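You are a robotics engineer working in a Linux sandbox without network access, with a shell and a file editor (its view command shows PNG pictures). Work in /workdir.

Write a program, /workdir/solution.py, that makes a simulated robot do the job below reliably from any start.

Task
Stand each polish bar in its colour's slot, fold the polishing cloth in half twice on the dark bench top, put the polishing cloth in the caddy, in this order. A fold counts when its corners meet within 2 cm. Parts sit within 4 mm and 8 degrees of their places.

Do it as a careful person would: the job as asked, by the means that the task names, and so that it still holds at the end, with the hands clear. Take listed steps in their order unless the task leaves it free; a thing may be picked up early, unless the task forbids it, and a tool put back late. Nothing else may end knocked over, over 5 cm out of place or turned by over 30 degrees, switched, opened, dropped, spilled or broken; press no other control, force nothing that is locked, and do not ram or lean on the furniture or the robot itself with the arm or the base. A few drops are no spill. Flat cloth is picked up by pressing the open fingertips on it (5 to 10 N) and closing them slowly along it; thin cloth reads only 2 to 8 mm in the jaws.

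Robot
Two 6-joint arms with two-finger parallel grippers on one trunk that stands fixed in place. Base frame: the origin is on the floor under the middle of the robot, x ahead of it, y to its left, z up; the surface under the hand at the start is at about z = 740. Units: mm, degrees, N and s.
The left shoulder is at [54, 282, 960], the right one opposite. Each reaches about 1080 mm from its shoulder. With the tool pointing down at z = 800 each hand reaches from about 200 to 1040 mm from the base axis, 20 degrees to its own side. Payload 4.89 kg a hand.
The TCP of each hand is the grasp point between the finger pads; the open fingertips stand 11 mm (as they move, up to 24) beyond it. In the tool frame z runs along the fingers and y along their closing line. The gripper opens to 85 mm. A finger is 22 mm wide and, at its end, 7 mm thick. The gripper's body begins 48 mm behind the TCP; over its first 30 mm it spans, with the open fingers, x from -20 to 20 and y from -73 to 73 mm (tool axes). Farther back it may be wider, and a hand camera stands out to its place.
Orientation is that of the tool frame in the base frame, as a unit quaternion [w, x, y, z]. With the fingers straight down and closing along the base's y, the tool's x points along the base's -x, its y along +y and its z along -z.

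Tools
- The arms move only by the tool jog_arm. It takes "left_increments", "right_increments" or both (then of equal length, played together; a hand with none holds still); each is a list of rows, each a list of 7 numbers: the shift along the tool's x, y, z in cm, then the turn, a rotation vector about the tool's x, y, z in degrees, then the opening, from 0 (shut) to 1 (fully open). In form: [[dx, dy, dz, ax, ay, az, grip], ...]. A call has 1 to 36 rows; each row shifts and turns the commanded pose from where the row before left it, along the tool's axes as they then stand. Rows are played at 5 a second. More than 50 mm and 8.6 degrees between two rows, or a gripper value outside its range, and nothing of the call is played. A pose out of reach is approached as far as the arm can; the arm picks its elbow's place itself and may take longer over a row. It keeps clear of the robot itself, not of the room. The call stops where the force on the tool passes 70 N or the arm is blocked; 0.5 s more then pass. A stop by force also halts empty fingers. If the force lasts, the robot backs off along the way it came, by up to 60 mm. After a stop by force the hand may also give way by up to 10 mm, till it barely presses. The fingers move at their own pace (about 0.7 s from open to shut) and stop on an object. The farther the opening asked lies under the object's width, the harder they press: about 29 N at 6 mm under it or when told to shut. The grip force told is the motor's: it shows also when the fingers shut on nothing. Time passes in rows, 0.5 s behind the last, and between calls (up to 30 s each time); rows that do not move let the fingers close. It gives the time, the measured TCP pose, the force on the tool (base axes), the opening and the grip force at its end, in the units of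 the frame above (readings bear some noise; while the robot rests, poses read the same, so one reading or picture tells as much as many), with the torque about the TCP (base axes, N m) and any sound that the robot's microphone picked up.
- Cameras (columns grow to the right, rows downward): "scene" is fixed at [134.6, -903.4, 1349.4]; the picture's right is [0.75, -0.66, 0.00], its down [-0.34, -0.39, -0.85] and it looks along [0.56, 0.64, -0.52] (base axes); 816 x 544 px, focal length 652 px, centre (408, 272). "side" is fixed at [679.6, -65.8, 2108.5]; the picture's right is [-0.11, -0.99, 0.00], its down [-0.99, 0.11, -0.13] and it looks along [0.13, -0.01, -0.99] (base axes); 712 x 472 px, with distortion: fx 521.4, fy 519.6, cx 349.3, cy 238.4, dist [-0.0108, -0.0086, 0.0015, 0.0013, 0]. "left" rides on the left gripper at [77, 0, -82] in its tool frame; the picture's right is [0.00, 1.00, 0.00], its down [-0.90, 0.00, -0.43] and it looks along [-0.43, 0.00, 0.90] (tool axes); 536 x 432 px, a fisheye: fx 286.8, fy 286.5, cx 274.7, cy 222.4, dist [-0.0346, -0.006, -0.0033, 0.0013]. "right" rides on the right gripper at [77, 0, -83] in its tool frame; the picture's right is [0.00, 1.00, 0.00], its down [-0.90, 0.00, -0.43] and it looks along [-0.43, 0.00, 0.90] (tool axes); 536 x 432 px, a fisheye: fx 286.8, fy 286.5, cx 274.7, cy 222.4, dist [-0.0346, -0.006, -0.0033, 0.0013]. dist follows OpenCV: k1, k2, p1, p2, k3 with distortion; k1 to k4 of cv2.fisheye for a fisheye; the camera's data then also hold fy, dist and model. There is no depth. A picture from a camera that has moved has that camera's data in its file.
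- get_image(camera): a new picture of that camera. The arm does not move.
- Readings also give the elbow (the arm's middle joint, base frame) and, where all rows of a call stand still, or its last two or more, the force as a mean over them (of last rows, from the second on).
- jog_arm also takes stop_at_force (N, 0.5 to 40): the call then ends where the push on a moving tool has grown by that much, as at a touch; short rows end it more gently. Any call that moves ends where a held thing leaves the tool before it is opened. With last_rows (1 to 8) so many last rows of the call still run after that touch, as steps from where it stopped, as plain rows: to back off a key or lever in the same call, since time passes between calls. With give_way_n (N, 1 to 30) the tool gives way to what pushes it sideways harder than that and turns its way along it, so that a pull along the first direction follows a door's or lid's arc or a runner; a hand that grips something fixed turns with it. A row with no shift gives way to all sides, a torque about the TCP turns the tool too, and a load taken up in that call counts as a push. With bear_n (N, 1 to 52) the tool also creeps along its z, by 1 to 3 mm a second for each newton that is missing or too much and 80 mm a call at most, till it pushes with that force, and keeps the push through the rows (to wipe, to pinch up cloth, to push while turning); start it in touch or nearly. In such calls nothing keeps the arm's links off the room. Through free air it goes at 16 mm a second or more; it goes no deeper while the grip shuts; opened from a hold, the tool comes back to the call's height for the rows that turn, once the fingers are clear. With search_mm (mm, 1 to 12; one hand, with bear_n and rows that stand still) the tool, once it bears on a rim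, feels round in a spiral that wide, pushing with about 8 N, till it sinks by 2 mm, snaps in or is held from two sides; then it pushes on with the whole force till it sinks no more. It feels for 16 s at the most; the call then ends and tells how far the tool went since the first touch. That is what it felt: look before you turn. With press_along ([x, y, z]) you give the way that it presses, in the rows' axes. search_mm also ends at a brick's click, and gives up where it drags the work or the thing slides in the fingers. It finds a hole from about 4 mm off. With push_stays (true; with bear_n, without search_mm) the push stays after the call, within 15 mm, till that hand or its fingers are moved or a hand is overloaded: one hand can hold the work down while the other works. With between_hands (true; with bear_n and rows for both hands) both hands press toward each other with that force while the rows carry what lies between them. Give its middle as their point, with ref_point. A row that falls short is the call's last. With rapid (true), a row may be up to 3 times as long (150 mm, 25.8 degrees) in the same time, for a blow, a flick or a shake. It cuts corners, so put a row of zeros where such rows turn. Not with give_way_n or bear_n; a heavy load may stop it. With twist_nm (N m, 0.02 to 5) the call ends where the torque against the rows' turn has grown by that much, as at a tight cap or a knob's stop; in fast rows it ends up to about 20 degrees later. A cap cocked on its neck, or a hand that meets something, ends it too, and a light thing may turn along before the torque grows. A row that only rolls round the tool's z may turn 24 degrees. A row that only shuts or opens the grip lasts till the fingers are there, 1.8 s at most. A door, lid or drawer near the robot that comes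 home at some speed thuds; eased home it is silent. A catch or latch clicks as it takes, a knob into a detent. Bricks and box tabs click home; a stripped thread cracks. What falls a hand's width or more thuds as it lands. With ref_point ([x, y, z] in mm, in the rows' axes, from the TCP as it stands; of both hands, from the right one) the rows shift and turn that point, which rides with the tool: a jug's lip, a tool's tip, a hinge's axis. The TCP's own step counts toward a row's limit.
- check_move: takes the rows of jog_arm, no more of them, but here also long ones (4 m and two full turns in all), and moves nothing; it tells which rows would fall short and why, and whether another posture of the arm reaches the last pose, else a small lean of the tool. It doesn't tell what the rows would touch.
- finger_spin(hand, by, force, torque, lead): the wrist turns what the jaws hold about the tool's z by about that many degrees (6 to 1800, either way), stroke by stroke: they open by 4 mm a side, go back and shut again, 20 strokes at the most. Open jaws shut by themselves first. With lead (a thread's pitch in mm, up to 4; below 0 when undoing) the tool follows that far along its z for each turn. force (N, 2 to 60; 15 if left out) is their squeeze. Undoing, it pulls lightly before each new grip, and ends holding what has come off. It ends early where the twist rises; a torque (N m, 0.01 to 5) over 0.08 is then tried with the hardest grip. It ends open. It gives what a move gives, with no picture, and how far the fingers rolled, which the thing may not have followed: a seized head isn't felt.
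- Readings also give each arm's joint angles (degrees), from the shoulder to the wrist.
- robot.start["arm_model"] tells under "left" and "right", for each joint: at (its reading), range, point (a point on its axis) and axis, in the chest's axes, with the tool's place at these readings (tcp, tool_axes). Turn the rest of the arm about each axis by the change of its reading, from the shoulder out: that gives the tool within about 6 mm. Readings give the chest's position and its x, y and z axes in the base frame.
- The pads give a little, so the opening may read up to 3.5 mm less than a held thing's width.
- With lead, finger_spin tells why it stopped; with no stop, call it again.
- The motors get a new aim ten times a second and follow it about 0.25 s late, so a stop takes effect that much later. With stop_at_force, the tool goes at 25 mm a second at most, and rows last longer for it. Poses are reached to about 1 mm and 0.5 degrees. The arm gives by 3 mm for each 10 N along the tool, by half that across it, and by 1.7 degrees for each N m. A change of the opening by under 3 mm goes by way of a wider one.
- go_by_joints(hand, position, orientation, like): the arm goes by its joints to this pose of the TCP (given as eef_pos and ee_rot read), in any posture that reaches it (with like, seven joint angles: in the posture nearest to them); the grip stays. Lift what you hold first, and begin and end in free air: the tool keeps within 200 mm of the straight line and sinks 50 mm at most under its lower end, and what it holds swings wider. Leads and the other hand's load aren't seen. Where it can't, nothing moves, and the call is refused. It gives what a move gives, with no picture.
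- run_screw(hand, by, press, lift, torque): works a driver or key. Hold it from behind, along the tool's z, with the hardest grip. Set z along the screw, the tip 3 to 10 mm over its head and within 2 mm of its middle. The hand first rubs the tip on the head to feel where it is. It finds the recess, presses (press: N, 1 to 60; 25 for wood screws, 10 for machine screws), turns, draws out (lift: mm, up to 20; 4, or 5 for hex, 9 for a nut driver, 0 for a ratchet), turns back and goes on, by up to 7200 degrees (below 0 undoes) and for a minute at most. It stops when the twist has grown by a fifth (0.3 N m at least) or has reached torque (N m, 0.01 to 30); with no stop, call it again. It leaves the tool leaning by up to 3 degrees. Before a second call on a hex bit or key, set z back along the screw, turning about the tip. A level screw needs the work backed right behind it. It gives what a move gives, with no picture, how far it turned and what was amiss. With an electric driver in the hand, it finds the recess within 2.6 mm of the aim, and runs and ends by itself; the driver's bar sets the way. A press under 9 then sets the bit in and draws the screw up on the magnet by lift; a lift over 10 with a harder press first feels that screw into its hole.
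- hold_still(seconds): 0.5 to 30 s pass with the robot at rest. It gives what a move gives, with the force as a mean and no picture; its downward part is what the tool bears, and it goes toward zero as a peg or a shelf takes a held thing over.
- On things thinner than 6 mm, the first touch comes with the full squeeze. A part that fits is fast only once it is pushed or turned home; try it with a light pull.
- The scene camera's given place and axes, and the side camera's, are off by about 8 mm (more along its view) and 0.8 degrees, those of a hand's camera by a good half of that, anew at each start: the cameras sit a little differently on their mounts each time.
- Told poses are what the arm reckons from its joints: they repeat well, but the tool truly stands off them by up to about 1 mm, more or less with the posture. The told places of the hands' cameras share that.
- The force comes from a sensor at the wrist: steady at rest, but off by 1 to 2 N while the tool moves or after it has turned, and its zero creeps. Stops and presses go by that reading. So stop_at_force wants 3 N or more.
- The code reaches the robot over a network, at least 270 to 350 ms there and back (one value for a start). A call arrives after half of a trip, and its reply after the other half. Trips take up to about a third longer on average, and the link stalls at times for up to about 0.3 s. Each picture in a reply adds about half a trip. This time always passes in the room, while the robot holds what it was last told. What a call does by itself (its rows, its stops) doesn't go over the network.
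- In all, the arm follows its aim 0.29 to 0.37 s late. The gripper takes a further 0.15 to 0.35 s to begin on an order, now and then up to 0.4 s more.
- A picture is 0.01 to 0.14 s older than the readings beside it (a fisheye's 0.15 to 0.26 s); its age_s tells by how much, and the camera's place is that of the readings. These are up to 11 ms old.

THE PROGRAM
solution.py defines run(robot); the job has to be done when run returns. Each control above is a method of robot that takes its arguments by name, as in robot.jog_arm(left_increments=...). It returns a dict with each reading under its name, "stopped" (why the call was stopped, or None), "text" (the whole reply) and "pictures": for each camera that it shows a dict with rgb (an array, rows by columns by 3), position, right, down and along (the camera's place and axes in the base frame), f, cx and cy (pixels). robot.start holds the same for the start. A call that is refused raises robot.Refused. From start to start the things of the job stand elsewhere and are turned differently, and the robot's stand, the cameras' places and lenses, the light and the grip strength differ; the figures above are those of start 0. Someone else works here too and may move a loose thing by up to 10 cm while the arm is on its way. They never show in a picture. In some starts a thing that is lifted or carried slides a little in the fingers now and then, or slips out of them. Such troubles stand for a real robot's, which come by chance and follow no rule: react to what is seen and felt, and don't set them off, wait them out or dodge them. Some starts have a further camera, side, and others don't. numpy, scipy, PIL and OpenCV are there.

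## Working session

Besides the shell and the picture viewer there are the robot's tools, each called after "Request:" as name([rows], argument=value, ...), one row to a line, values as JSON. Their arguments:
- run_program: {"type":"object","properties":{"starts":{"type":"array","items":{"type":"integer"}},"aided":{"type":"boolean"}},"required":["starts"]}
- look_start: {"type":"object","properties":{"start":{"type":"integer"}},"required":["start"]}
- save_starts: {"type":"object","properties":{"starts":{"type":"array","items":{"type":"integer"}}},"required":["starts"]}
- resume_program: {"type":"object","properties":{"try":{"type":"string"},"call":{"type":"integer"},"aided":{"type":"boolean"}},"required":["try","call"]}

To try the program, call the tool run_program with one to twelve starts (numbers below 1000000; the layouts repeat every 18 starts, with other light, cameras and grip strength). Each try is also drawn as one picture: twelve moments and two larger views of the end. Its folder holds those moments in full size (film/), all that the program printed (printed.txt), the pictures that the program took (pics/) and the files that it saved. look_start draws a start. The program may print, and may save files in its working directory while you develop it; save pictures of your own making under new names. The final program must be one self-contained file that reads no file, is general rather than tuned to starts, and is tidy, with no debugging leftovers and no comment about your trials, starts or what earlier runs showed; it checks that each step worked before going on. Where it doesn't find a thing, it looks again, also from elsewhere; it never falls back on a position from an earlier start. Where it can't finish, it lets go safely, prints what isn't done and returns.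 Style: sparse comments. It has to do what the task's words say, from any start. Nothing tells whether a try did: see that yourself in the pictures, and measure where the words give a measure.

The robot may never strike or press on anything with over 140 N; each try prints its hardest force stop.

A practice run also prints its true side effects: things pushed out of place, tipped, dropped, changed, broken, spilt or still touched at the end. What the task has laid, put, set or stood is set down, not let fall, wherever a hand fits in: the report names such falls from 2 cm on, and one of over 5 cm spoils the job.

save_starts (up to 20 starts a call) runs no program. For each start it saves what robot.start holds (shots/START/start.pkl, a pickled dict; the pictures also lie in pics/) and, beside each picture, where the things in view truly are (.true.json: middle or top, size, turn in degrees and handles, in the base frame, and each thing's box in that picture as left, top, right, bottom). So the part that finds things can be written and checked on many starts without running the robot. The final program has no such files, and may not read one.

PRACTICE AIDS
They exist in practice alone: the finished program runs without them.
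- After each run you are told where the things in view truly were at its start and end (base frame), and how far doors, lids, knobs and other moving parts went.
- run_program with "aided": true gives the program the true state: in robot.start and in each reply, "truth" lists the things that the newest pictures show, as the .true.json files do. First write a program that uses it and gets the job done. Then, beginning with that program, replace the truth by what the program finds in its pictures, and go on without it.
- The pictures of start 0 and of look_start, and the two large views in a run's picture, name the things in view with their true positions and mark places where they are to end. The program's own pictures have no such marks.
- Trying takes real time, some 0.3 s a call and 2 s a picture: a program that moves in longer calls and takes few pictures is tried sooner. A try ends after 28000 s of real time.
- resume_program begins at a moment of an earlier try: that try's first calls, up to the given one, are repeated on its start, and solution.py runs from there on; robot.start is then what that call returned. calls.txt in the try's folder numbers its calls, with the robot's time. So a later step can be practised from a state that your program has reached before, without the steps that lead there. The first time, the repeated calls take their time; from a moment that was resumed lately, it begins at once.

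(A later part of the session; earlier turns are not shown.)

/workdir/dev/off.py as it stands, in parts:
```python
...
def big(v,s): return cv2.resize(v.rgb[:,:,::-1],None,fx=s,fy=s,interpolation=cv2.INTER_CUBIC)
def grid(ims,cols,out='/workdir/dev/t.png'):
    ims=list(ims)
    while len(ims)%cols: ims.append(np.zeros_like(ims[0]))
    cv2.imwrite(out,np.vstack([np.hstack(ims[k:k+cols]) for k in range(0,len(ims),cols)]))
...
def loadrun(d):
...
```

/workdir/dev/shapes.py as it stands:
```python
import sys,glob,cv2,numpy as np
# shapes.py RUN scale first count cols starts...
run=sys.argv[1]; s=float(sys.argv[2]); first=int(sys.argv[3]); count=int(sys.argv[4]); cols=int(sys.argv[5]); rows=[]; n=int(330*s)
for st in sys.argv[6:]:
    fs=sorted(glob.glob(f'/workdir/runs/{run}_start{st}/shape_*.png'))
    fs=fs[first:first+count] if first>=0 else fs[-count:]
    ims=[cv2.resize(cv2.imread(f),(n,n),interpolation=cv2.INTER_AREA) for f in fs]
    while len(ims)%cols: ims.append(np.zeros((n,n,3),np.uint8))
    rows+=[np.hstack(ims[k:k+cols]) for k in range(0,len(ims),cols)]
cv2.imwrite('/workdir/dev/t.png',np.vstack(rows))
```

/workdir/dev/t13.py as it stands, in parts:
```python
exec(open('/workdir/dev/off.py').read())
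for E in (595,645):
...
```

Request:
run_program(starts=[0,1,2,3,4,5,6,7], aided=true)

```text
start 0: the program ran to its end; ended at 662 s after 322 calls; force stops 0; side effects: none; picture: runs/018_start0/film.png
truly, at the start (base frame, mm): black polish bar middle [759.0, -62.0, 777.0], turned 61.0 degrees; brown polish bar middle [698.0, -32.0, 777.0], turned 78.0 degrees; white polish bar middle [662.0, -262.0, 777.0], turned -132.0 degrees; green polish bar middle [814.0, 388.0, 778.0], turned 83.0 degrees; blue polish bar middle [822.0, -116.0, 777.0], turned 146.0 degrees; red polish bar middle [780.0, 7.0, 777.0], turned -92.0 degrees; polishing cloth middle [879.0, 285.0, 761.0], its own corners [[825.0, 374.0, 741.0], [832.0, 270.0, 743.0], [834.0, 236.0, 750.0], [983.0, 351.0, 741.0]], 25% lying open; dark bench top top [945.0, -40.0, 740.0], turned -90.0 degrees; caddy top [821.0, -370.0, 748.0], turned -90.0 degrees; caddy middle [844.0, -370.0, 758.0], turned -90.0 degrees; leaflet middle [1120.0, -308.0, 873.0], turned -88.0 degrees
truly, at the end (base frame, mm): black polish bar middle [951.0, -284.0, 785.0], turned 90.0 degrees; brown polish bar middle [949.0, -318.0, 785.0], turned 89.0 degrees; white polish bar middle [951.0, -353.0, 785.0], turned -91.0 degrees; green polish bar middle [950.0, -388.0, 785.0], turned 89.0 degrees; blue polish bar middle [951.0, -423.0, 785.0], turned 90.0 degrees; red polish bar middle [950.0, -458.0, 785.0], turned -90.0 degrees; polishing cloth middle [816.0, -347.0, 760.0], its own corners [[739.0, -291.0, 749.0], [752.0, -287.0, 759.0], [738.0, -293.0, 752.0], [742.0, -288.0, 749.0]], 19% lying open; dark bench top top [945.0, -40.0, 740.0], turned -90.0 degrees; caddy top [817.0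, -370.0, 748.0], turned -90.0 degrees; caddy middle [840.0, -370.0, 758.0], turned -90.0 degrees

start 1: the program ran to its end; ended at 667 s after 325 calls; force stops 0; side effects: none; picture: runs/018_start1/film.png
truly, at the start (base frame, mm): black polish bar middle [759.0, -210.0, 777.0], turned -84.0 degrees; brown polish bar middle [816.0, -107.0, 777.0], turned -88.0 degrees; white polish bar middle [642.0, -305.0, 777.0], turned -85.0 degrees; green polish bar middle [715.0, -13.0, 777.0], turned 87.0 degrees; blue polish bar middle [703.0, -211.0, 777.0], turned -86.0 degrees; red polish bar middle [662.0, 36.0, 777.0], turned -18.0 degrees; polishing cloth middle [922.0, 259.0, 758.0], its own corners [[871.0, 360.0, 741.0], [904.0, 277.0, 741.0], [869.0, 205.0, 751.0], [1028.0, 322.0, 741.0]], 27% lying open; dark bench top top [945.0, -90.0, 740.0], turned -90.0 degrees; caddy top [821.0, -420.0, 748.0], turned -90.0 degrees; caddy middle [844.0, -420.0, 758.0], turned -90.0 degrees
truly, at the end (base frame, mm): black polish bar middle [953.0, -334.0, 785.0], turned -90.0 degrees; brown polish bar middle [953.0, -367.0, 785.0], turned -89.0 degrees; white polish bar middle [953.0, -402.0, 785.0], turned -90.0 degrees; green polish bar middle [952.0, -439.0, 785.0], turned 90.0 degrees; blue polish bar middle [952.0, -473.0, 785.0], turned -90.0 degrees; red polish bar middle [953.0, -508.0, 785.0], turned -90.0 degrees; polishing cloth middle [822.0, -394.0, 761.0], its own corners [[749.0, -368.0, 749.0], [744.0, -341.0, 754.0], [739.0, -344.0, 751.0], [749.0, -341.0, 749.0]], 18% lying open; dark bench top top [945.0, -90.0, 740.0], turned -90.0 degrees; caddy top [820.0, -420.0, 748.0], turned -90.0 degrees; caddy middle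 [843.0, -420.0, 758.0], turned -90.0 degrees

start 2: the program ran to its end; ended at 635 s after 307 calls; force stops 0; side effects: none; picture: runs/018_start2/film.png
truly, at the start (base frame, mm): black polish bar middle [759.0, -253.0, 777.0], turned 78.0 degrees; brown polish bar middle [643.0, 48.0, 777.0], turned 37.0 degrees; white polish bar middle [622.0, -176.0, 777.0], turned -17.0 degrees; green polish bar middle [900.0, 105.0, 777.0], turned -142.0 degrees; blue polish bar middle [884.0, -220.0, 777.0], turned -122.0 degrees; red polish bar middle [735.0, 208.0, 777.0], turned 155.0 degrees; polishing cloth middle [950.0, 287.0, 758.0], its own corners [[882.0, 363.0, 741.0], [934.0, 297.0, 741.0], [903.0, 248.0, 741.0], [1057.0, 346.0, 741.0]], 26% lying open; dark bench top top [945.0, -90.0, 740.0], turned -90.0 degrees; caddy top [821.0, -420.0, 748.0], turned -90.0 degrees
truly, at the end (base frame, mm): black polish bar middle [952.0, -333.0, 785.0], turned 90.0 degrees; brown polish bar middle [953.0, -368.0, 785.0], turned -90.0 degrees; white polish bar middle [953.0, -403.0, 785.0], turned -90.0 degrees; green polish bar middle [952.0, -438.0, 785.0], turned -89.0 degrees; blue polish bar middle [952.0, -473.0, 785.0], turned -90.0 degrees; red polish bar middle [953.0, -508.0, 785.0], turned 90.0 degrees; polishing cloth middle [817.0, -396.0, 760.0], its own corners [[739.0, -349.0, 749.0], [743.0, -341.0, 753.0], [734.0, -346.0, 756.0], [744.0, -343.0, 749.0]], 18% lying open; dark bench top top [945.0, -90.0, 740.0], turned -90.0 degrees; caddy top [819.0, -420.0, 748.0], turned -90.0 degrees; caddy middle [842.0, -420.0, 758.0], turned -90.0 degrees

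start 3: the program ran to its end; ended at 660 s after 313 calls; force stops 0; side effects: none; picture: runs/018_start3/film.png
truly, at the start (base frame, mm): black polish bar middle [669.0, -501.0, 777.0], turned 117.0 degrees; brown polish bar middle [846.0, 87.0, 777.0], turned -4.0 degrees; white polish bar middle [716.0, -254.0, 777.0], turned -52.0 degrees; green polish bar middle [793.0, 12.0, 777.0], turned -62.0 degrees; blue polish bar middle [636.0, -131.0, 777.0], turned 30.0 degrees; red polish bar middle [658.0, -67.0, 777.0], turned 143.0 degrees; polishing cloth middle [856.0, 296.0, 760.0], its own corners [[757.0, 335.0, 744.0], [830.0, 291.0, 742.0], [818.0, 233.0, 741.0], [909.0, 385.0, 741.0]], 23% lying open; dark bench top top [945.0, -90.0, 740.0], turned -90.0 degrees; caddy top [821.0, -420.0, 748.0], turned -90.0 degrees; caddy middle [844.0, -420.0, 758.0], turned -90.0 degrees
truly, at the end (base frame, mm): black polish bar middle [952.0, -334.0, 785.0], turned 89.0 degrees; brown polish bar middle [951.0, -368.0, 785.0], turned -92.0 degrees; white polish bar middle [952.0, -404.0, 785.0], turned -90.0 degrees; green polish bar middle [952.0, -439.0, 785.0], turned -90.0 degrees; blue polish bar middle [952.0, -472.0, 785.0], turned 90.0 degrees; red polish bar middle [951.0, -508.0, 785.0], turned 90.0 degrees; polishing cloth middle [820.0, -392.0, 760.0], its own corners [[741.0, -341.0, 749.0], [743.0, -342.0, 763.0], [737.0, -347.0, 754.0], [745.0, -338.0, 750.0]], 18% lying open; dark bench top top [945.0, -90.0, 740.0], turned -90.0 degrees; caddy top [818.0, -420.0, 748.0], turned -90.0 degrees; caddy middle [841.0, -420.0, 758.0], turned -90.0 degrees

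start 4: the program ran to its end; ended at 594 s after 283 calls; force stops 0; side effects: none; picture: runs/018_start4/film.png
truly, at the start (base frame, mm): black polish bar middle [909.0, -139.0, 777.0], turned -152.0 degrees; brown polish bar middle [709.0, -123.0, 777.0], turned -124.0 degrees; white polish bar middle [678.0, -184.0, 777.0], turned -103.0 degrees; green polish bar middle [737.0, 212.0, 777.0], turned -75.0 degrees; blue polish bar middle [745.0, -200.0, 777.0], turned 95.0 degrees; red polish bar middle [872.0, -31.0, 777.0], turned 158.0 degrees; polishing cloth middle [965.0, 299.0, 762.0], its own corners [[866.0, 330.0, 754.0], [924.0, 282.0, 743.0], [950.0, 212.0, 741.0], [1035.0, 391.0, 741.0]], 25% lying open; dark bench top top [945.0, -40.0, 740.0], turned -90.0 degrees; caddy top [821.0, -370.0, 748.0], turned -90.0 degrees; caddy middle [844.0, -370.0, 758.0], turned -90.0 degrees
truly, at the end (base frame, mm): black polish bar middle [953.0, -284.0, 785.0], turned -91.0 degrees; brown polish bar middle [953.0, -319.0, 785.0], turned -90.0 degrees; white polish bar middle [953.0, -353.0, 785.0], turned -90.0 degrees; green polish bar middle [952.0, -389.0, 785.0], turned -90.0 degrees; blue polish bar middle [953.0, -423.0, 785.0], turned 91.0 degrees; red polish bar middle [952.0, -458.0, 785.0], turned 91.0 degrees; polishing cloth middle [818.0, -348.0, 759.0], its own corners [[742.0, -295.0, 749.0], [750.0, -288.0, 766.0], [735.0, -295.0, 754.0], [741.0, -293.0, 750.0]], 19% lying open; dark bench top top [945.0, -40.0, 740.0], turned -90.0 degrees; caddy top [820.0, -370.0, 748.0], turned -90.0 degrees; caddy middle [843.0, -370.0, 758.0], turned -90.0 degrees

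start 5: the program ran to its end; ended at 635 s after 314 calls; force stops 0; side effects: none; picture: runs/018_start5/film.png
truly, at the start (base frame, mm): black polish bar middle [883.0, -148.0, 777.0], turned -102.0 degrees; brown polish bar middle [898.0, 139.0, 777.0], turned -57.0 degrees; white polish bar middle [674.0, -477.0, 777.0], turned 108.0 degrees; green polish bar middle [681.0, 137.0, 777.0], turned 131.0 degrees; blue polish bar middle [860.0, 80.0, 777.0], turned 168.0 degrees; red polish bar middle [673.0, 15.0, 777.0], turned 43.0 degrees; polishing cloth middle [945.0, 347.0, 759.0], its own corners [[850.0, 388.0, 745.0], [921.0, 354.0, 741.0], [929.0, 275.0, 755.0], [1031.0, 448.0, 741.0]], 27% lying open; dark bench top top [945.0, 10.0, 740.0], turned -90.0 degrees; caddy top [821.0, -320.0, 748.0], turned -90.0 degrees; caddy middle [844.0, -320.0, 758.0], turned -90.0 degrees
truly, at the end (base frame, mm): black polish bar middle [949.0, -233.0, 785.0], turned -91.0 degrees; brown polish bar middle [949.0, -267.0, 785.0], turned -90.0 degrees; white polish bar middle [948.0, -304.0, 785.0], turned 90.0 degrees; green polish bar middle [948.0, -338.0, 785.0], turned 90.0 degrees; blue polish bar middle [948.0, -372.0, 785.0], turned 91.0 degrees; red polish bar middle [947.0, -408.0, 785.0], turned 89.0 degrees; polishing cloth middle [818.0, -303.0, 758.0], its own corners [[736.0, -246.0, 749.0], [743.0, -241.0, 761.0], [732.0, -242.0, 749.0], [741.0, -240.0, 749.0]], 22% lying open; dark bench top top [945.0, 10.0, 740.0], turned -90.0 degrees; caddy top [815.0, -320.0, 748.0], turned -90.0 degrees; caddy middle [838.0, -320.0, 758.0], turned -90.0 degrees

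start 6: the program ran to its end; ended at 652 s after 306 calls; force stops 0; side effects: none; picture: runs/018_start6/film.png
truly, at the start (base frame, mm): black polish bar middle [647.0, 57.0, 777.0], turned -72.0 degrees; brown polish bar middle [751.0, 462.0, 777.0], turned -60.0 degrees; white polish bar middle [664.0, -357.0, 777.0], turned -77.0 degrees; green polish bar middle [723.0, 288.0, 777.0], turned -10.0 degrees; blue polish bar middle [670.0, -481.0, 777.0], turned 145.0 degrees; red polish bar middle [764.0, 228.0, 777.0], turned 154.0 degrees; polishing cloth middle [930.0, 305.0, 757.0], its own corners [[833.0, 346.0, 748.0], [905.0, 303.0, 741.0], [915.0, 239.0, 744.0], [1001.0, 399.0, 741.0]], 26% lying open; dark bench top top [945.0, 10.0, 740.0], turned -90.0 degrees; caddy top [821.0, -320.0, 748.0], turned -90.0 degrees
truly, at the end (base frame, mm): black polish bar middle [952.0, -232.0, 785.0], turned -90.0 degrees; brown polish bar middle [952.0, -268.0, 785.0], turned -90.0 degrees; white polish bar middle [951.0, -301.0, 785.0], turned -90.0 degrees; green polish bar middle [951.0, -337.0, 785.0], turned -90.0 degrees; blue polish bar middle [951.0, -373.0, 785.0], turned 91.0 degrees; red polish bar middle [951.0, -407.0, 785.0], turned 90.0 degrees; polishing cloth middle [820.0, -299.0, 758.0], its own corners [[740.0, -244.0, 749.0], [742.0, -248.0, 759.0], [738.0, -244.0, 752.0], [741.0, -242.0, 750.0]], 19% lying open; dark bench top top [945.0, 10.0, 740.0], turned -90.0 degrees; caddy top [818.0, -320.0, 748.0], turned -90.0 degrees; caddy middle [841.0, -320.0, 758.0], turned -90.0 degrees

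start 7: the program ran to its end; ended at 426 s after 290 calls; force stops 0; side effects: none; picture: runs/018_start7/film.png
truly, at the start (base frame, mm): black polish bar middle [754.0, -264.0, 777.0], turned 171.0 degrees; brown polish bar middle [850.0, 307.0, 777.0], turned -156.0 degrees; white polish bar middle [702.0, -498.0, 777.0], turned -124.0 degrees; green polish bar middle [906.0, 99.0, 777.0], turned -115.0 degrees; blue polish bar middle [729.0, -134.0, 777.0], turned -2.0 degrees; red polish bar middle [720.0, -49.0, 777.0], turned -101.0 degrees; polishing cloth middle [991.0, 208.0, 760.0], its own corners [[898.0, 263.0, 742.0], [956.0, 196.0, 741.0], [940.0, 159.0, 741.0], [1078.0, 273.0, 741.0]], 22% lying open; dark bench top top [995.0, -90.0, 740.0], turned -90.0 degrees; caddy top [871.0, -420.0, 748.0], turned -90.0 degrees; caddy middle [894.0, -420.0, 758.0], turned -90.0 degrees
truly, at the end (base frame, mm): black polish bar middle [998.0, -334.0, 785.0], turned 90.0 degrees; brown polish bar middle [753.0, 309.0, 777.0], turned 134.0 degrees; white polish bar middle [998.0, -403.0, 785.0], turned -90.0 degrees; green polish bar middle [998.0, -438.0, 785.0], turned -90.0 degrees; blue polish bar middle [999.0, -472.0, 785.0], turned -90.0 degrees; red polish bar middle [750.0, -229.0, 777.0], turned 180.0 degrees; polishing cloth middle [991.0, 208.0, 760.0], its own corners [[898.0, 263.0, 742.0], [956.0, 196.0, 741.0], [940.0, 159.0, 741.0], [1078.0, 273.0, 741.0]], 22% lying open; dark bench top top [995.0, -90.0, 740.0], turned -90.0 degrees; caddy top [865.0, -421.0, 748.0], turned -90.0 degrees
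    ~~~~~~~~~~~^^
  File "solution.py", line 1286, in spread
    shape = self.look([hand])
  File "solution.py", line 1166, in look
    self.search()
    ~~~~~~~~~~~^^
  File "solution.py", line 1159, in search
    raise Failure("the cloth was not found")
<run_path>.Failure: the cloth was not found
```

View /workdir/runs/018_start0/film.png

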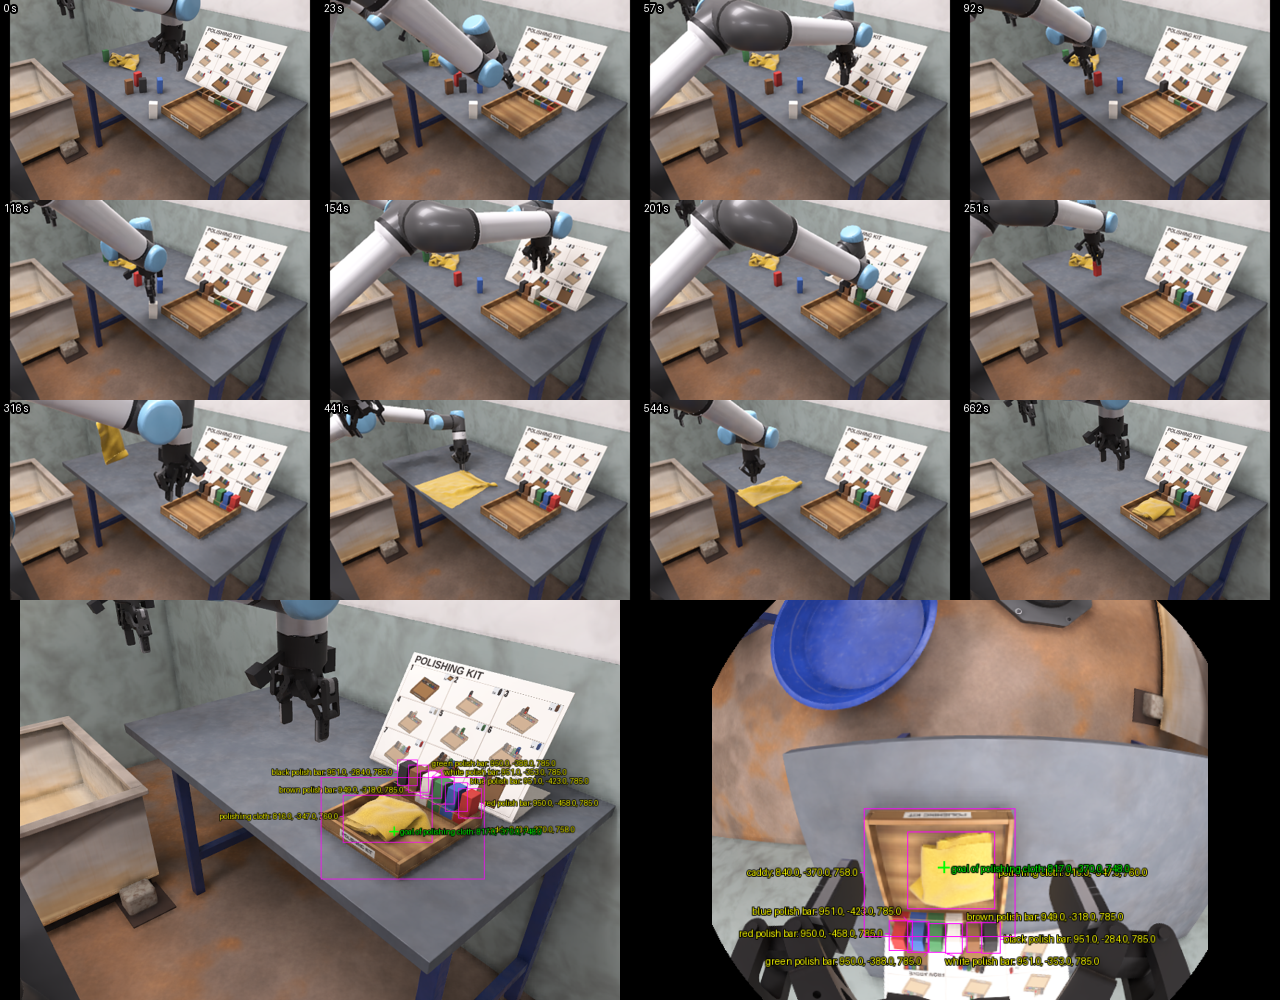

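```bash
cd /workdir; cp -r src src_v4; for s in 0 1 2 3 4 5 6; do echo "== $s"; grep -v "^\[[0-9]*\] t=" runs/018_start$s/log.txt | grep -v "] look" | sed -n '/BARS DONE/,$p' | grep "OPEN\|front\|ends\|CHECK\|FOLD\|TRAY\|PATTED\|SLIP\|SHORT\|stretched\|way" | sed 's/\[\[[0-9.-]*, [0-9.-]*, [0-9.-]*\].*//' | cut -c1-170; done
```

```text
== 0
   # stretched 284.03
   # stretched 249.91
   # OPEN 215 
   # front [[600.8, 142.8], [626.2, -150.7]] [2.2, 3.0] 
   # front [[561.4, 144.7], [569.7, -149.4]] [10.8, 0.5] 
   # ends [[617.1, 131.7], [610.4, -161.0]] [2.8, 4.5] 294.28 292.75 
   # CHECK [168.4, 299.0] [164.0, 294.3] 0.96 01:271 02:283 03:21 12:19 13:278 23:291 
   # FOLD1 249
   # front [[606.1, 77.9], [613.4, -81.4]] [4.5, 5.6] 
   # front [[570.2, 76.3], [573.8, -86.4]] [3.2, 2.6] 
   # ends [[624.3, 77.2], [616.6, -77.7]] [0.7, 2.1] 162.80 155.09 
   # CHECK [148.6, 168.1] [149.5, 162.8] 0.96 01:16 02:11 03:7 12:11 13:9 23:9 
   # FOLD2 288 True
   # front [[619.4, 82.1], [613.5, -81.1]] [2.9, 4.6] 
   # front [[572.1, 83.6], [570.0, -83.2]] [3.0, 3.1] 
   # way -0.35 9.99
   # IN TRAY 
   # PATTED 
== 1
   # stretched 386.29
   # stretched 251.74
   # OPEN 218 
   # front [[602.8, 132.6], [636.8, -160.7]] [10.5, 4.1] 
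   # front [[567.3, 133.1], [571.1, -161.5]] [2.5, 3.2] 
   # ends [[631.9, 163.8], [612.9, -125.7]] [4.1, 0.5] 294.66 290.11 
   # CHECK [170.3, 299.2] [164.0, 294.7] 0.95 01:285 02:287 03:20 12:4 13:288 23:290 
   # FOLD1 252
   # front [[613.6, 82.6], [615.6, -87.7]] [3.8, 3.7] 
   # front [[570.5, 84.5], [570.6, -87.3]] [2.8, 1.2] 
   # ends [[630.3, 85.8], [624.5, -77.5]] [4.5, 3.6] 171.81 163.34 
   # CHECK [149.0, 168.6] [149.6, 171.8] 0.97 01:12 02:10 03:4 12:4 13:11 23:11 
   # FOLD2 291 True
   # front [[631.6, 87.9], [621.8, -78.9]] [1.6, 3.0] 
   # front [[570.5, 93.0], [570.3, -77.7]] [3.6, 1.3] 
   # way -0.04 10.00
   # IN TRAY 
   # PATTED 
== 2
   # stretched 427.28
   # stretched 268.51
   # OPEN 200 
   # front [[596.7, 152.0], [629.7, -141.8]] [7.4, 2.3] 
   # front [[562.9, 152.3], [569.1, -139.9]] [2.1, 1.8] 
   # ends [[623.0, 146.0], [616.4, -141.4]] [3.5, 2.9] 292.31 287.52 
   # CHECK [167.7, 300.2] [164.0, 292.3] 0.97 01:285 02:290 03:16 12:6 13:285 23:290 
   # FOLD1 234
   # front [[615.4, 79.8], [611.7, -82.6]] [2.1, 7.5] 
   # front [[571.6, 80.4], [571.8, -84.9]] [3.0, 4.7] 
   # ends [[630.7, 90.9], [627.6, -76.2]] [5.8, 1.7] 165.29 167.11 
   # CHECK [147.9, 171.0] [150.1, 165.3] 0.97 01:7 02:7 03:6 12:7 13:6 23:12 
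   # FOLD2 273 True
   # front [[630.1, 90.4], [622.0, -75.9]] [2.3, 4.7] 
   # front [[573.2, 93.0], [569.0, -75.0]] [1.7, 5.3] 
   # way 0.32 9.99
   # IN TRAY 
   # PATTED 
== 3
   # stretched 323.15
   # stretched 238.21
   # OPEN 206 
   # front [[600.6, 117.2], [656.5, -172.4]] [1.7, 5.5] 
   # front [[561.4, 119.2], [572.1, -174.8]] [3.9, 2.6] 
   # ends [[625.6, 160.8], [605.6, -130.8]] [3.8, 3.8] 294.21 292.32 
   # CHECK [170.9, 300.1] [164.0, 294.2] 0.96 01:287 02:290 03:28 12:5 13:283 23:287 
   # FOLD1 240
   # front [[610.1, 84.2], [612.9, -83.9]] [8.3, 4.1] 
   # front [[569.6, 84.3], [570.5, -83.8]] [4.8, 0.5] 
   # ends [[629.6, 74.9], [627.6, -89.5]] [2.4, 3.0] 168.06 164.41 
   # CHECK [148.3, 169.4] [150.0, 168.1] 0.96 01:11 02:7 03:7 12:6 13:8 23:9 
   # FOLD2 279 True
   # front [[624.5, 76.1], [624.5, -92.6]] [3.2, 4.5] 
   # front [[570.0, 77.2], [570.5, -93.5]] [4.6, 1.7] 
   # way -0.24 9.99
   # IN TRAY 
   # PATTED 
== 4
   # stretched 344.08
   # stretched 241.36
   # OPEN 176 
   # front [[591.3, 156.2], [606.4, -139.8]] [1.3, 19.7] 
   # front [[565.7, 154.3], [575.7, -137.2]] [3.3, 9.1] 
   # ends [[624.6, 151.0], [611.6, -139.2]] [5.6, 3.4] 291.60 290.52 
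   # CHECK [168.7, 298.7] [164.0, 291.6] 0.97 01:288 02:295 03:16 12:15 13:283 23:290 
   # FOLD1 210
   # front [[611.3, 83.0], [614.4, -81.0]] [5.6, 2.3] 
   # front [[572.2, 87.0], [571.5, -79.5]] [2.0, 0.7] 
   # ends [[633.1, 84.0], [628.4, -80.3]] [2.2, 2.8] 166.55 164.32 
   # CHECK [150.0, 171.0] [149.3, 166.5] 0.96 01:15 02:11 03:3 12:6 13:15 23:13 
   # FOLD2 249 True
   # front [[629.6, 85.8], [625.2, -80.2]] [2.1, 3.2] 
   # front [[570.0, 85.6], [572.8, -81.8]] [3.3, 1.5] 
   # way -0.09 10.00
   # IN TRAY 
   # PATTED 
== 5
   # stretched 360.89
   # stretched 230.38
   # OPEN 208 
   # front [[610.3, 122.6], [698.7, -160.4]] [3.1, 7.6] 
   # front [[562.9, 182.2], [567.2, -112.5]] [4.1, 5.2] 
   # ends [[624.5, 191.9], [606.1, -103.3]] [3.1, 5.7] 294.67 295.72 
   # CHECK [169.4, 299.4] [164.0, 294.7] 0.97 01:274 02:282 03:19 12:11 13:283 23:290 
   # FOLD1 242
   # front [[611.9, 80.5], [612.4, -82.0]] [1.4, 1.9] 
   # front [[572.6, 82.0], [575.2, -85.7]] [0.3, 1.3] 
   # ends [[625.6, 88.8], [620.3, -76.7]] [4.0, 3.8] 167.77 165.57 
   # CHECK [147.6, 170.6] [149.7, 167.8] 0.97 01:12 02:7 03:3 12:13 13:11 23:9 
   # FOLD2 281 True
   # front [[615.0, 88.0], [609.6, -77.9]] [0.1, 7.2] 
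   # front [[572.4, 90.8], [569.4, -77.9]] [0.5, 6.8] 
   # way -0.17 10.00
   # IN TRAY 
   # PATTED 
== 6
   # stretched 376.63
   # stretched 234.58
   # OPEN 200 
   # front [[612.8, 146.7], [668.3, -143.5]] [5.5, 5.6] 
   # front [[563.0, 183.6], [568.4, -114.4]] [2.9, 5.0] 
   # ends [[629.9, 194.8], [609.5, -96.3]] [1.8, 1.9] 298.10 291.77 
   # CHECK [168.8, 299.3] [164.0, 298.1] 0.97 01:289 02:293 03:30 12:11 13:289 23:291 
   # FOLD1 234
   # front [[611.7, 80.8], [613.7, -82.0]] [0.9, 2.0] 
   # front [[570.6, 83.9], [571.0, -83.4]] [0.7, 1.8] 
   # ends [[633.6, 91.5], [620.4, -74.6]] [2.5, 2.5] 167.29 166.59 
   # CHECK [148.8, 169.3] [149.6, 167.3] 0.96 01:15 02:7 03:3 12:12 13:17 23:9 
   # FOLD2 273 True
   # front [[632.5, 90.6], [616.0, -75.0]] [0.5, 4.0] 
   # front [[571.3, 93.4], [569.3, -74.9]] [1.1, 4.0] 
   # way 0.01 10.00
   # IN TRAY 
   # PATTED 
```

```bash
cd /workdir && for s in 0 1 2 3 4 5 6; do echo "== $s"; grep -v "^\[[0-9]*\] t=" runs/018_start$s/log.txt | grep -v "] look" | sed -n '/OPEN/,$p' | grep -v "shape\|press\|caddy" | sed 's/\.0,/,/g; s/\.0\]/]/g; s/, /,/g' | cut -c1-220; done | head -120
```

```text
== 0
   # OPEN 215 [[599,143,743],[628,-153,743],[926,-141,744],[895,120,762]]
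   # front [[600.8,142.8],[626.2,-150.7]] [2.2,3] [[599,143,743],[628,-153,743],[926,-141,744],[895,120,762]]
   # front [[561.4,144.7],[569.7,-149.4]] [10.8,0.5] [[575,141,727],[576,-151,729],[896,-160,741],[867,110,758]]
   # INTOOL left 0 [4.7,-0.4,7.7] 1 [-255.9,0.7,66.8] w 2.00
   # INTOOL right 1 [-3.9,-0.4,0] 0 [-259.2,0.2,78.8] w 2.90
   # offsets [[27.9,-19.4],[19,18.8]]
   # ends [[617.1,131.7],[610.4,-161]] [2.8,4.5] 294.28 292.75 [[783,138,876],[783,-131,886],[614,-160,741],[609,130,741]]
   # INTOOL left 0 [4.6,0.1,8.1] 3 [12,-29.2,-3] w 2.00
   # INTOOL right 1 [-8.1,-0.4,1.9] 2 [14.2,18.1,11.9] w 2.90
   # CHECK [168.4,299] [164,294.3] 0.96 01:271 02:283 03:21 12:19 13:278 23:291 [[627,124,748],[606,-146,754],[612,-159,741],[609,132,741]]
   # FOLD1 249
   # front [[606.1,77.9],[613.4,-81.4]] [4.5,5.6] [[892,70,747],[622,81,754],[608,76,741],[899,88,741]]
   # front [[570.2,76.3],[573.8,-86.4]] [3.2,2.6] [[860,64,747],[587,79,752],[575,75,738],[868,81,741]]
   # INTOOL left 1 [20.2,0.8,10.5] 2 [13.7,-0.7,1.6] w 2.30
   # INTOOL right 2 [-143.6,1.6,43.8] 1 [-144.8,0.1,54.9] w 2.90
   # offsets [[19.5,-19.4],[15.9,18.5]]
   # ends [[624.3,77.2],[616.6,-77.7]] [0.7,2.1] 162.80 155.09 [[623,83,741],[774,85,862],[773,81,874],[634,78,762]]
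   # INTOOL left 1 [18.9,0.5,10.6] 2 [12.6,0,2.6] w 2.30
   # INTOOL right 2 [-139.7,-7.4,51.3] 1 [-140.9,-8.4,62.2] w 2.90
   # CHECK [148.6,168.1] [149.5,162.8] 0.96 01:16 02:11 03:7 12:11 13:9 23:9 [[620,83,741],[630,83,754],[620,79,751],[625,84,746]]
   # FOLD2 288 True
   # front [[619.4,82.1],[613.5,-81.1]] [2.9,4.6] [[620,83,741],[630,83,754],[620,79,751],[625,84,746]]
   # front [[572.1,83.6],[570,-83.2]] [3,3.1] [[576,83,735],[582,83,753],[574,80,748],[579,85,744]]
   # INTOOL right 2 [-39.2,-0.3,13.2] 0 [-39.5,5.2,15.9] w 4.40
   # way -0.35 9.99
   # INTOOL right 2 [-39.2,-0.6,16.2] 0 [-39.1,8.4,16.2] w 4.00
   # INTOOL right 0 [-37,9.5,16.8] 2 [-39.4,-0.3,15.6] w 4.00
   # IN TRAY [[739,-292,749],[753,-287,761],[739,-293,753],[742,-288,749]] 01:19 02:4 03:5 12:17 13:16 23:7
   # PATTED [[739,-291,749],[752,-287,759],[738,-293,752],[742,-288,749]] 01:17 02:4 03:4 12:17 13:14 23:7
== 1
   # OPEN 218 [[603,133,752],[638,-160,745],[910,-140,766],[851,139,744]]
   # front [[602.8,132.6],[636.8,-160.7]] [10.5,4.1] [[603,133,752],[638,-160,745],[910,-140,766],[851,139,744]]
   # front [[567.3,133.1],[571.1,-161.5]] [2.5,3.2] [[573,130,728],[576,-161,738],[827,-162,752],[820,127,743]]
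   # INTOOL left 0 [7.1,-0.3,4.9] 3 [65.5,87.4,207.3] w 2.70
   # INTOOL right 1 [11.5,-0.4,1.2] 2 [69.3,-103.3,221.6] w 1.70
   # offsets [[22.9,-18.9],[19,19.5]]
   # ends [[631.9,163.8],[612.9,-125.7]] [4.1,0.5] 294.66 290.11 [[785,140,883],[786,-144,882],[613,-127,742],[634,162,741]]
   # INTOOL left 0 [6.9,-0.1,6.6] 3 [11.3,-19.7,7.2] w 2.70
   # INTOOL right 1 [11.3,0,2.8] 2 [14.1,17.8,10] w 1.70
   # CHECK [170.3,299.2] [164,294.7] 0.95 01:285 02:287 03:20 12:4 13:288 23:290 [[639,158,759],[612,-125,745],[613,-127,742],[631,162,741]]
   # FOLD1 252
   # front [[613.6,82.6],[615.6,-87.7]] [3.8,3.7] [[901,81,758],[615,82,745],[612,81,742],[904,88,741]]
   # front [[570.5,84.5],[570.6,-87.3]] [2.8,1.2] [[860,77,758],[574,82,741],[572,81,735],[865,84,741]]
   # INTOOL left 1 [10.8,1.2,1.1] 2 [10.7,-0.1,0.6] w 2.40
   # INTOOL right 1 [-149.8,-0.2,43.7] 2 [-149.9,1.1,43.3] w 2.40
   # offsets [[19.4,-18.9],[19.6,19.5]]
   # ends [[630.3,85.8],[624.5,-77.5]] [4.5,3.6] 171.81 163.34 [[636,88,741],[773,82,873],[773,82,876],[640,87,747]]
   # INTOOL left 3 [14.2,-13.4,15.6] 1 [10.5,1.2,2.2] w 2.40
   # INTOOL right 1 [-147.3,-3.2,49.1] 3 [-143.7,11.4,62.6] w 2.40
   # CHECK [149,168.6] [149.6,171.8] 0.97 01:12 02:10 03:4 12:4 13:11 23:11 [[630,89,741],[626,88,752],[624,88,749],[633,88,743]]
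   # FOLD2 291 True
   # front [[631.6,87.9],[621.8,-78.9]] [1.6,3] [[630,89,741],[626,88,752],[624,88,749],[633,88,743]]
   # front [[570.5,93],[570.3,-77.7]] [3.6,1.3] [[578,93,731],[570,91,746],[569,91,741],[579,91,739]]
   # INTOOL right 3 [-39.5,3.9,18.4] 0 [-38.3,13.4,19.2] w 4.10
   # way -0.04 10.00
   # INTOOL right 0 [-29.6,20.3,15.4] 3 [-39.4,4.4,17.9] w 4.10
   # INTOOL right 0 [-12.8,19.8,16.7] 3 [-39.3,7.4,18.8] w 4.10
   # IN TRAY [[749,-368,749],[744,-341,755],[739,-344,753],[749,-341,749]] 01:28 02:26 03:27 12:6 13:8 23:11
   # PATTED [[749,-368,749],[744,-341,754],[739,-344,751],[749,-341,749]] 01:28 02:26 03:27 12:7 13:7 23:11
== 2
   # OPEN 200 [[594,150,753],[632,-142,741],[906,-119,763],[928,146,741]]
   # front [[596.7,152],[629.7,-141.8]] [7.4,2.3] [[594,150,753],[632,-142,741],[906,-119,763],[928,146,741]]
   # front [[562.9,152.3],[569.1,-139.9]] [2.1,1.8] [[573,148,722],[579,-141,729],[896,-124,741],[900,146,741]]
   # INTOOL left 0 [8,0.2,15.9] 1 [-259.3,0.7,68.9] w 2.40
   # INTOOL right 1 [2,0.2,-0.4] 0 [-256.2,-0.2,86.9] w 2.10
   # offsets [[27.2,-19.2],[20.9,19.2]]
   # ends [[623,146],[616.4,-141.4]] [3.5,2.9] 292.31 287.52 [[783,139,868],[783,-135,886],[623,-144,749],[624,144,741]]
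   # INTOOL left 0 [9.8,0.5,16.4] 3 [11,-24.2,4.9] w 2.10
   # INTOOL right 1 [1.6,-0.2,-0.9] 2 [16.1,16.3,7.1] w 2.10
   # CHECK [167.7,300.2] [164,292.3] 0.97 01:285 02:290 03:16 12:6 13:285 23:290 [[639,143,745],[614,-141,744],[618,-146,744],[624,144,741]]
   # FOLD1 234
   # front [[615.4,79.8],[611.7,-82.6]] [2.1,7.5] [[903,68,743],[615,81,744],[611,78,744],[903,85,741]]
   # front [[571.6,80.4],[571.8,-84.9]] [3,4.7] [[866,69,743],[577,82,741],[573,79,741],[865,86,741]]
   # INTOOL left 1 [16.1,0.4,1.7] 2 [13.5,-0.8,-0.4] w 2.40
   # INTOOL right 2 [-146.6,0.1,43] 1 [-147.8,-1.1,46.1] w 2.40
   # offsets [[18.8,-18.7],[18.4,19.5]]
   # ends [[630.7,90.9],[627.6,-76.2]] [5.8,1.7] 165.29 167.11 [[634,87,741],[775,84,871],[774,82,876],[642,91,744]]
   # INTOOL left 1 [16,0.5,2.3] 2 [13.3,-0.4,-0.1] w 2.40
   # INTOOL right 0 [-141.1,15.5,53.9] 2 [-145,-3.1,42.8] w 2.40
   # CHECK [147.9,171] [150.1,165.3] 0.97 01:7 02:7 03:6 12:7 13:6 23:12 [[629,90,741],[631,92,747],[625,89,747],[635,92,742]]
   # FOLD2 273 True
   # front [[630.1,90.4],[622,-75.9]] [2.3,4.7] [[629,90,741],[631,92,747],[625,89,747],[635,92,742]]
   # front [[573.2,93],[569,-75]] [1.7,5.3] [[576,91,734],[575,94,745],[570,91,744],[580,94,741]]
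   # INTOOL right 0 [-39.1,6.1,14.8] 3 [-40.8,6.3,19.9] w 3.80
   # way 0.32 9.99
   # INTOOL right 0 [-32.8,15.2,13.5] 3 [-39.7,9.1,18.5] w 3.80
   # INTOOL right 0 [-34.1,12.7,16.1] 3 [-40,8.7,21] w 4.50
   # IN TRAY [[739,-349,749],[743,-342,753],[734,-347,757],[744,-343,749]] 01:9 02:10 03:8 12:11 13:4 23:13
   # PATTED [[739,-349,749],[743,-341,753],[734,-346,756],[744,-343,749]] 01:10 02:9 03:8 12:11 13:5 23:13
== 3
   # OPEN 206 [[597,117,745],[659,-171,746],[979,-96,751],[922,127,742]]
   # front [[600.6,117.2],[656.5,-172.4]] [1.7,5.5] [[597,117,745],[659,-171,746],[979,-96,751],[922,127,742]]
   # front [[561.4,119.2],[572.1,-174.8]] [3.9,2.6] [[579,118,717],[576,-174,740],[912,-164,741],[900,121,741]]
   # INTOOL left 0 [12.3,-0.4,16.6] 1 [-268.4,-1,73.7] w 2.50
   # INTOOL right 1 [9.8,0.4,1] 0 [-261.8,-0.4,88.9] w 2.10
   # offsets [[28.4,-18.9],[17.9,19.1]]
   # ends [[625.6,160.8],[605.6,-130.8]] [3.8,3.8] 294.21 292.32 [[783,142,868],[784,-144,882],[609,-130,744],[624,157,742]]
   # INTOOL left 0 [12.7,-0.8,15.8] 3 [6.7,-25.3,1.1] w 2.50
   # INTOOL right 1 [9.9,0.1,2.3] 2 [13.1,16,10.4] w 2.10
   # CHECK [170.9,300.1] [164,294.2] 0.96 01:287 02:290 03:28 12:5 13:283 23:287 [[649,158,753],[604,-125,747],[606,-129,745],[623,157,743]]
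   # FOLD1 240
   # front [[610.1,84.2],[612.9,-83.9]] [8.3,4.1] [[903,64,753],[616,84,747],[611,80,746],[899,90,743]]
   # front [[569.6,84.3],[570.5,-83.8]] [4.8,0.5] [[868,59,753],[579,84,746],[574,81,737],[865,84,743]]
   # INTOOL left 1 [13.9,0.5,5.4] 2 [10.9,-0.3,2] w 2.90
   # INTOOL right 2 [-145.3,-0.4,43.6] 1 [-146.1,-1.2,48.1] w 2.90
   # offsets [[20.1,-19.4],[19.3,19.4]]
   # ends [[629.6,74.9],[627.6,-89.5]] [2.4,3] 168.06 164.41 [[630,74,741],[774,83,867],[773,80,874],[638,79,745]]
   # INTOOL left 1 [14.7,0.3,6.7] 2 [10.4,-0.9,2.4] w 2.90
   # INTOOL right 2 [-144.6,-0.7,46.7] 0 [-143.9,17.7,53.5] w 2.90
   # CHECK [148.3,169.4] [150,168.1] 0.96 01:11 02:7 03:7 12:6 13:8 23:9 [[623,74,741],[627,74,751],[622,72,748],[628,78,744]]
   # FOLD2 279 True
   # front [[624.5,76.1],[624.5,-92.6]] [3.2,4.5] [[623,74,741],[627,74,751],[622,72,748],[628,78,744]]
   # front [[570,77.2],[570.5,-93.5]] [4.6,1.7] [[578,75,730],[575,74,749],[571,73,742],[578,78,741]]
   # INTOOL right 2 [-39.6,-0.1,11.5] 1 [-40,-4.5,14] w 4.40
   # way -0.24 9.99
   # INTOOL right 0 [-32.8,19.3,15.1] 1 [-38.7,-10.7,16.6] w 4.40
   # INTOOL right 1 [-38.7,-8.2,13.5] 0 [-36.7,16.8,16.3] w 4.40
   # IN TRAY [[743,-343,749],[744,-343,770],[738,-346,765],[745,-337,757]] 01:21 02:17 03:10 12:8 13:14 23:14
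   # PATTED [[741,-341,749],[743,-342,763],[737,-347,754],[745,-338,750]] 01:14 02:9 03:5 12:12 13:14 23:13
```

```bash
cd /workdir && python dev/shapes.py 018 0.75 -1 8 8 0 1 2 3 4 5 6 && ls runs/018_start0/shape_*
```

```text
runs/018_start0/shape_0149.png
runs/018_start0/shape_0156.png
runs/018_start0/shape_0166.png
runs/018_start0/shape_0168.png
runs/018_start0/shape_0175.png
runs/018_start0/shape_0190.png
runs/018_start0/shape_0197.png
runs/018_start0/shape_0212.png
runs/018_start0/shape_0218.png
runs/018_start0/shape_0226.png
runs/018_start0/shape_0237.png
runs/018_start0/shape_0249.png
runs/018_start0/shape_0257.png
runs/018_start0/shape_0265.png
runs/018_start0/shape_0276.png
runs/018_start0/shape_0288.png
runs/018_start0/shape_0293.png
runs/018_start0/shape_0301.png
```

```bash
cd /workdir && python dev/shapes.py 018 0.62 0 20 10 0 3 6
```

```text
(no output)
```

View /workdir/dev/t.png

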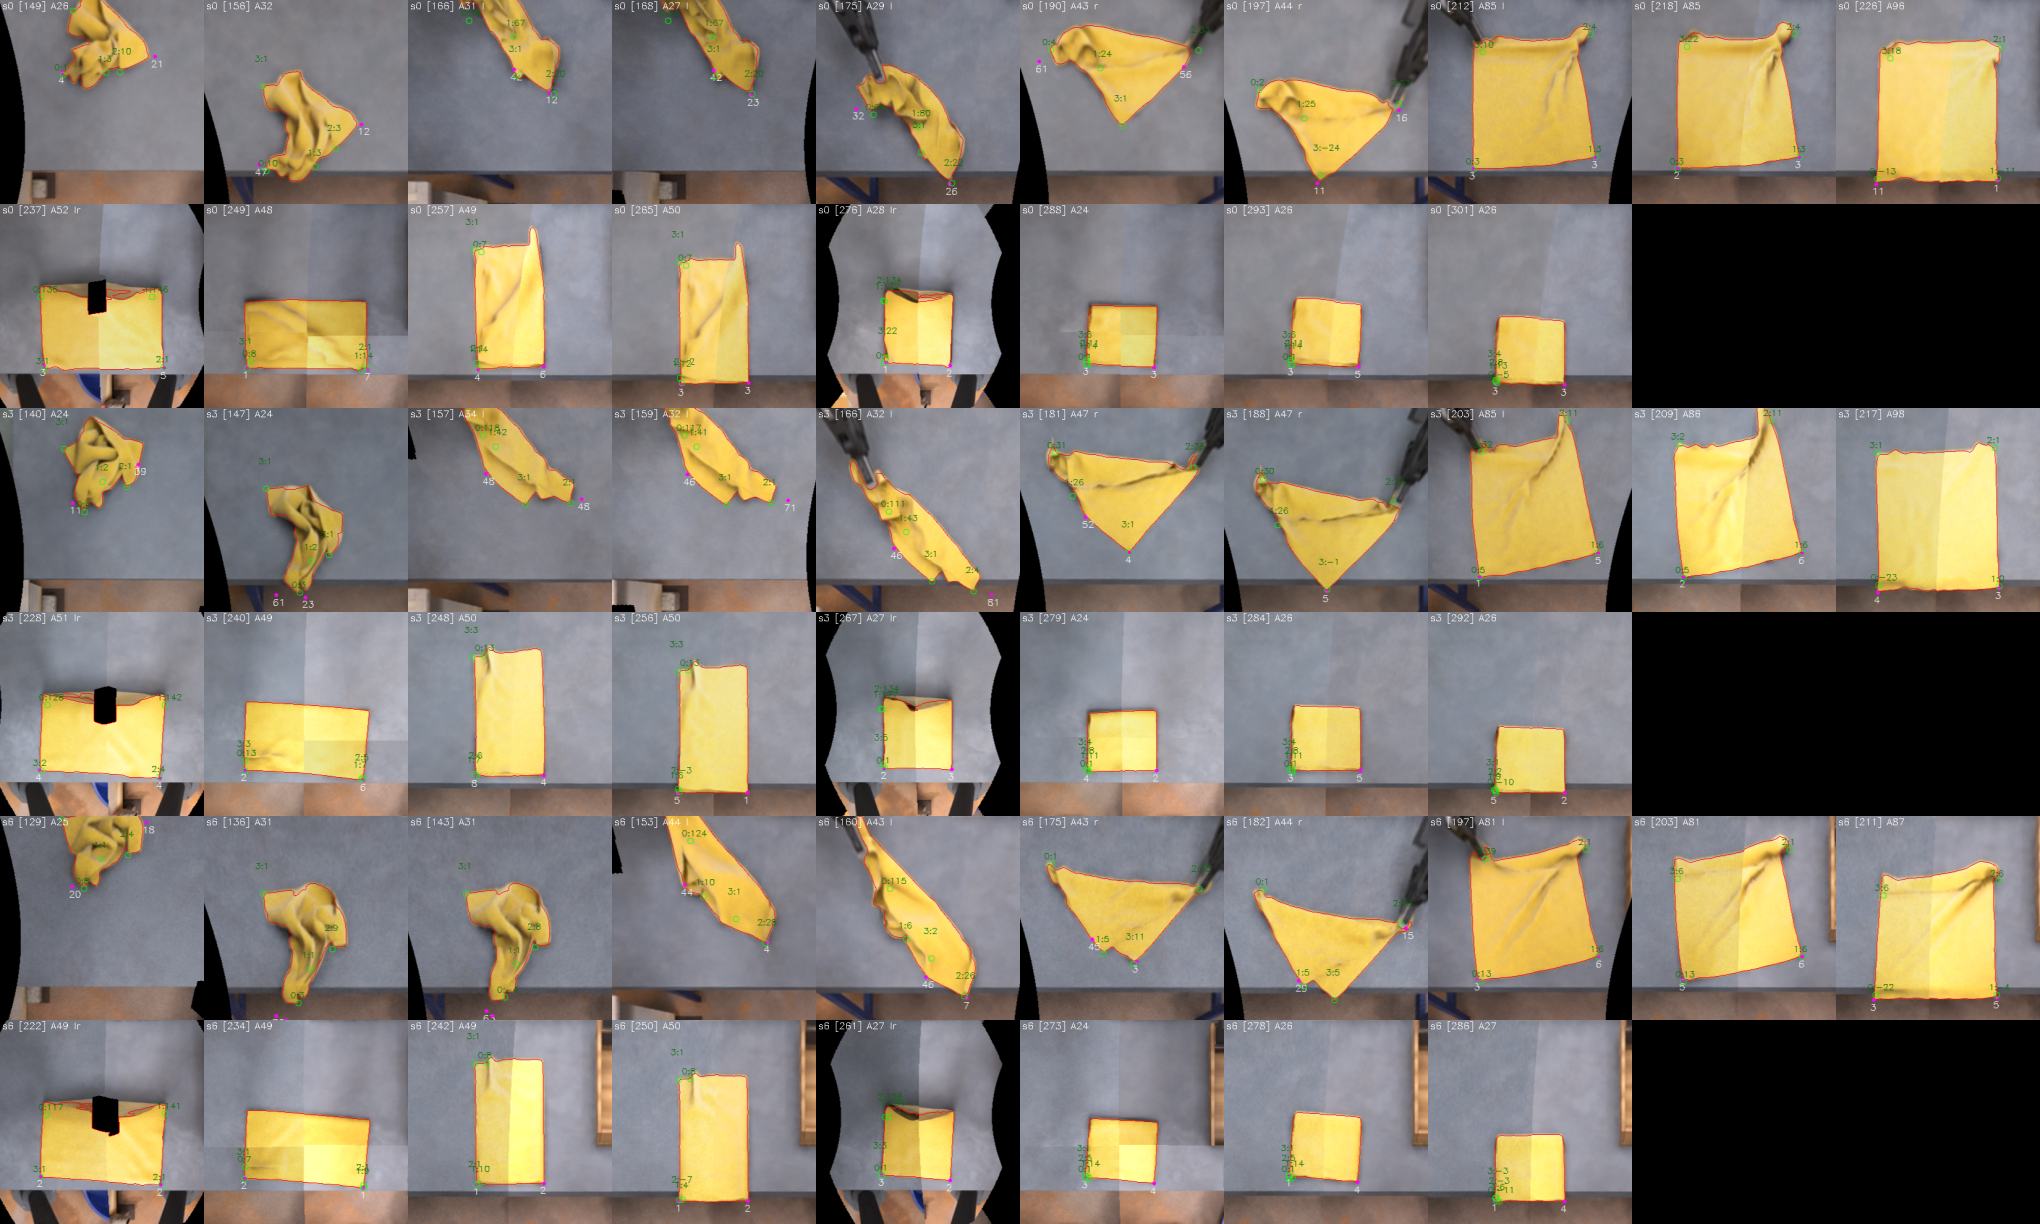

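```bash
cd /workdir && cat > dev/t14.py <<'EOF'
import sys
exec(open('/workdir/dev/off.py').read())
ims=[]
for st in sys.argv[3:]:
    V=loadrun(f'runs/{sys.argv[1]}_start{st}')
    for n in list(V)[-int(sys.argv[2]):]:
        im=big(V[n],0.72)[::-1,::-1].copy(); cv2.putText(im,f's{st} {n}',(3,16),0,.55,(255,255,255),2); ims.append(im)
grid(ims,int(sys.argv[2]))
EOF
python dev/t14.py 018 5 0 1 3 5; ls runs/018_start0/film
```

```text
00_0s.png
01_23s.png
02_57s.png
03_92s.png
04_118s.png
05_154s.png
06_201s.png
07_251s.png
08_316s.png
09_441s.png
10_544s.png
11_662s.png
```

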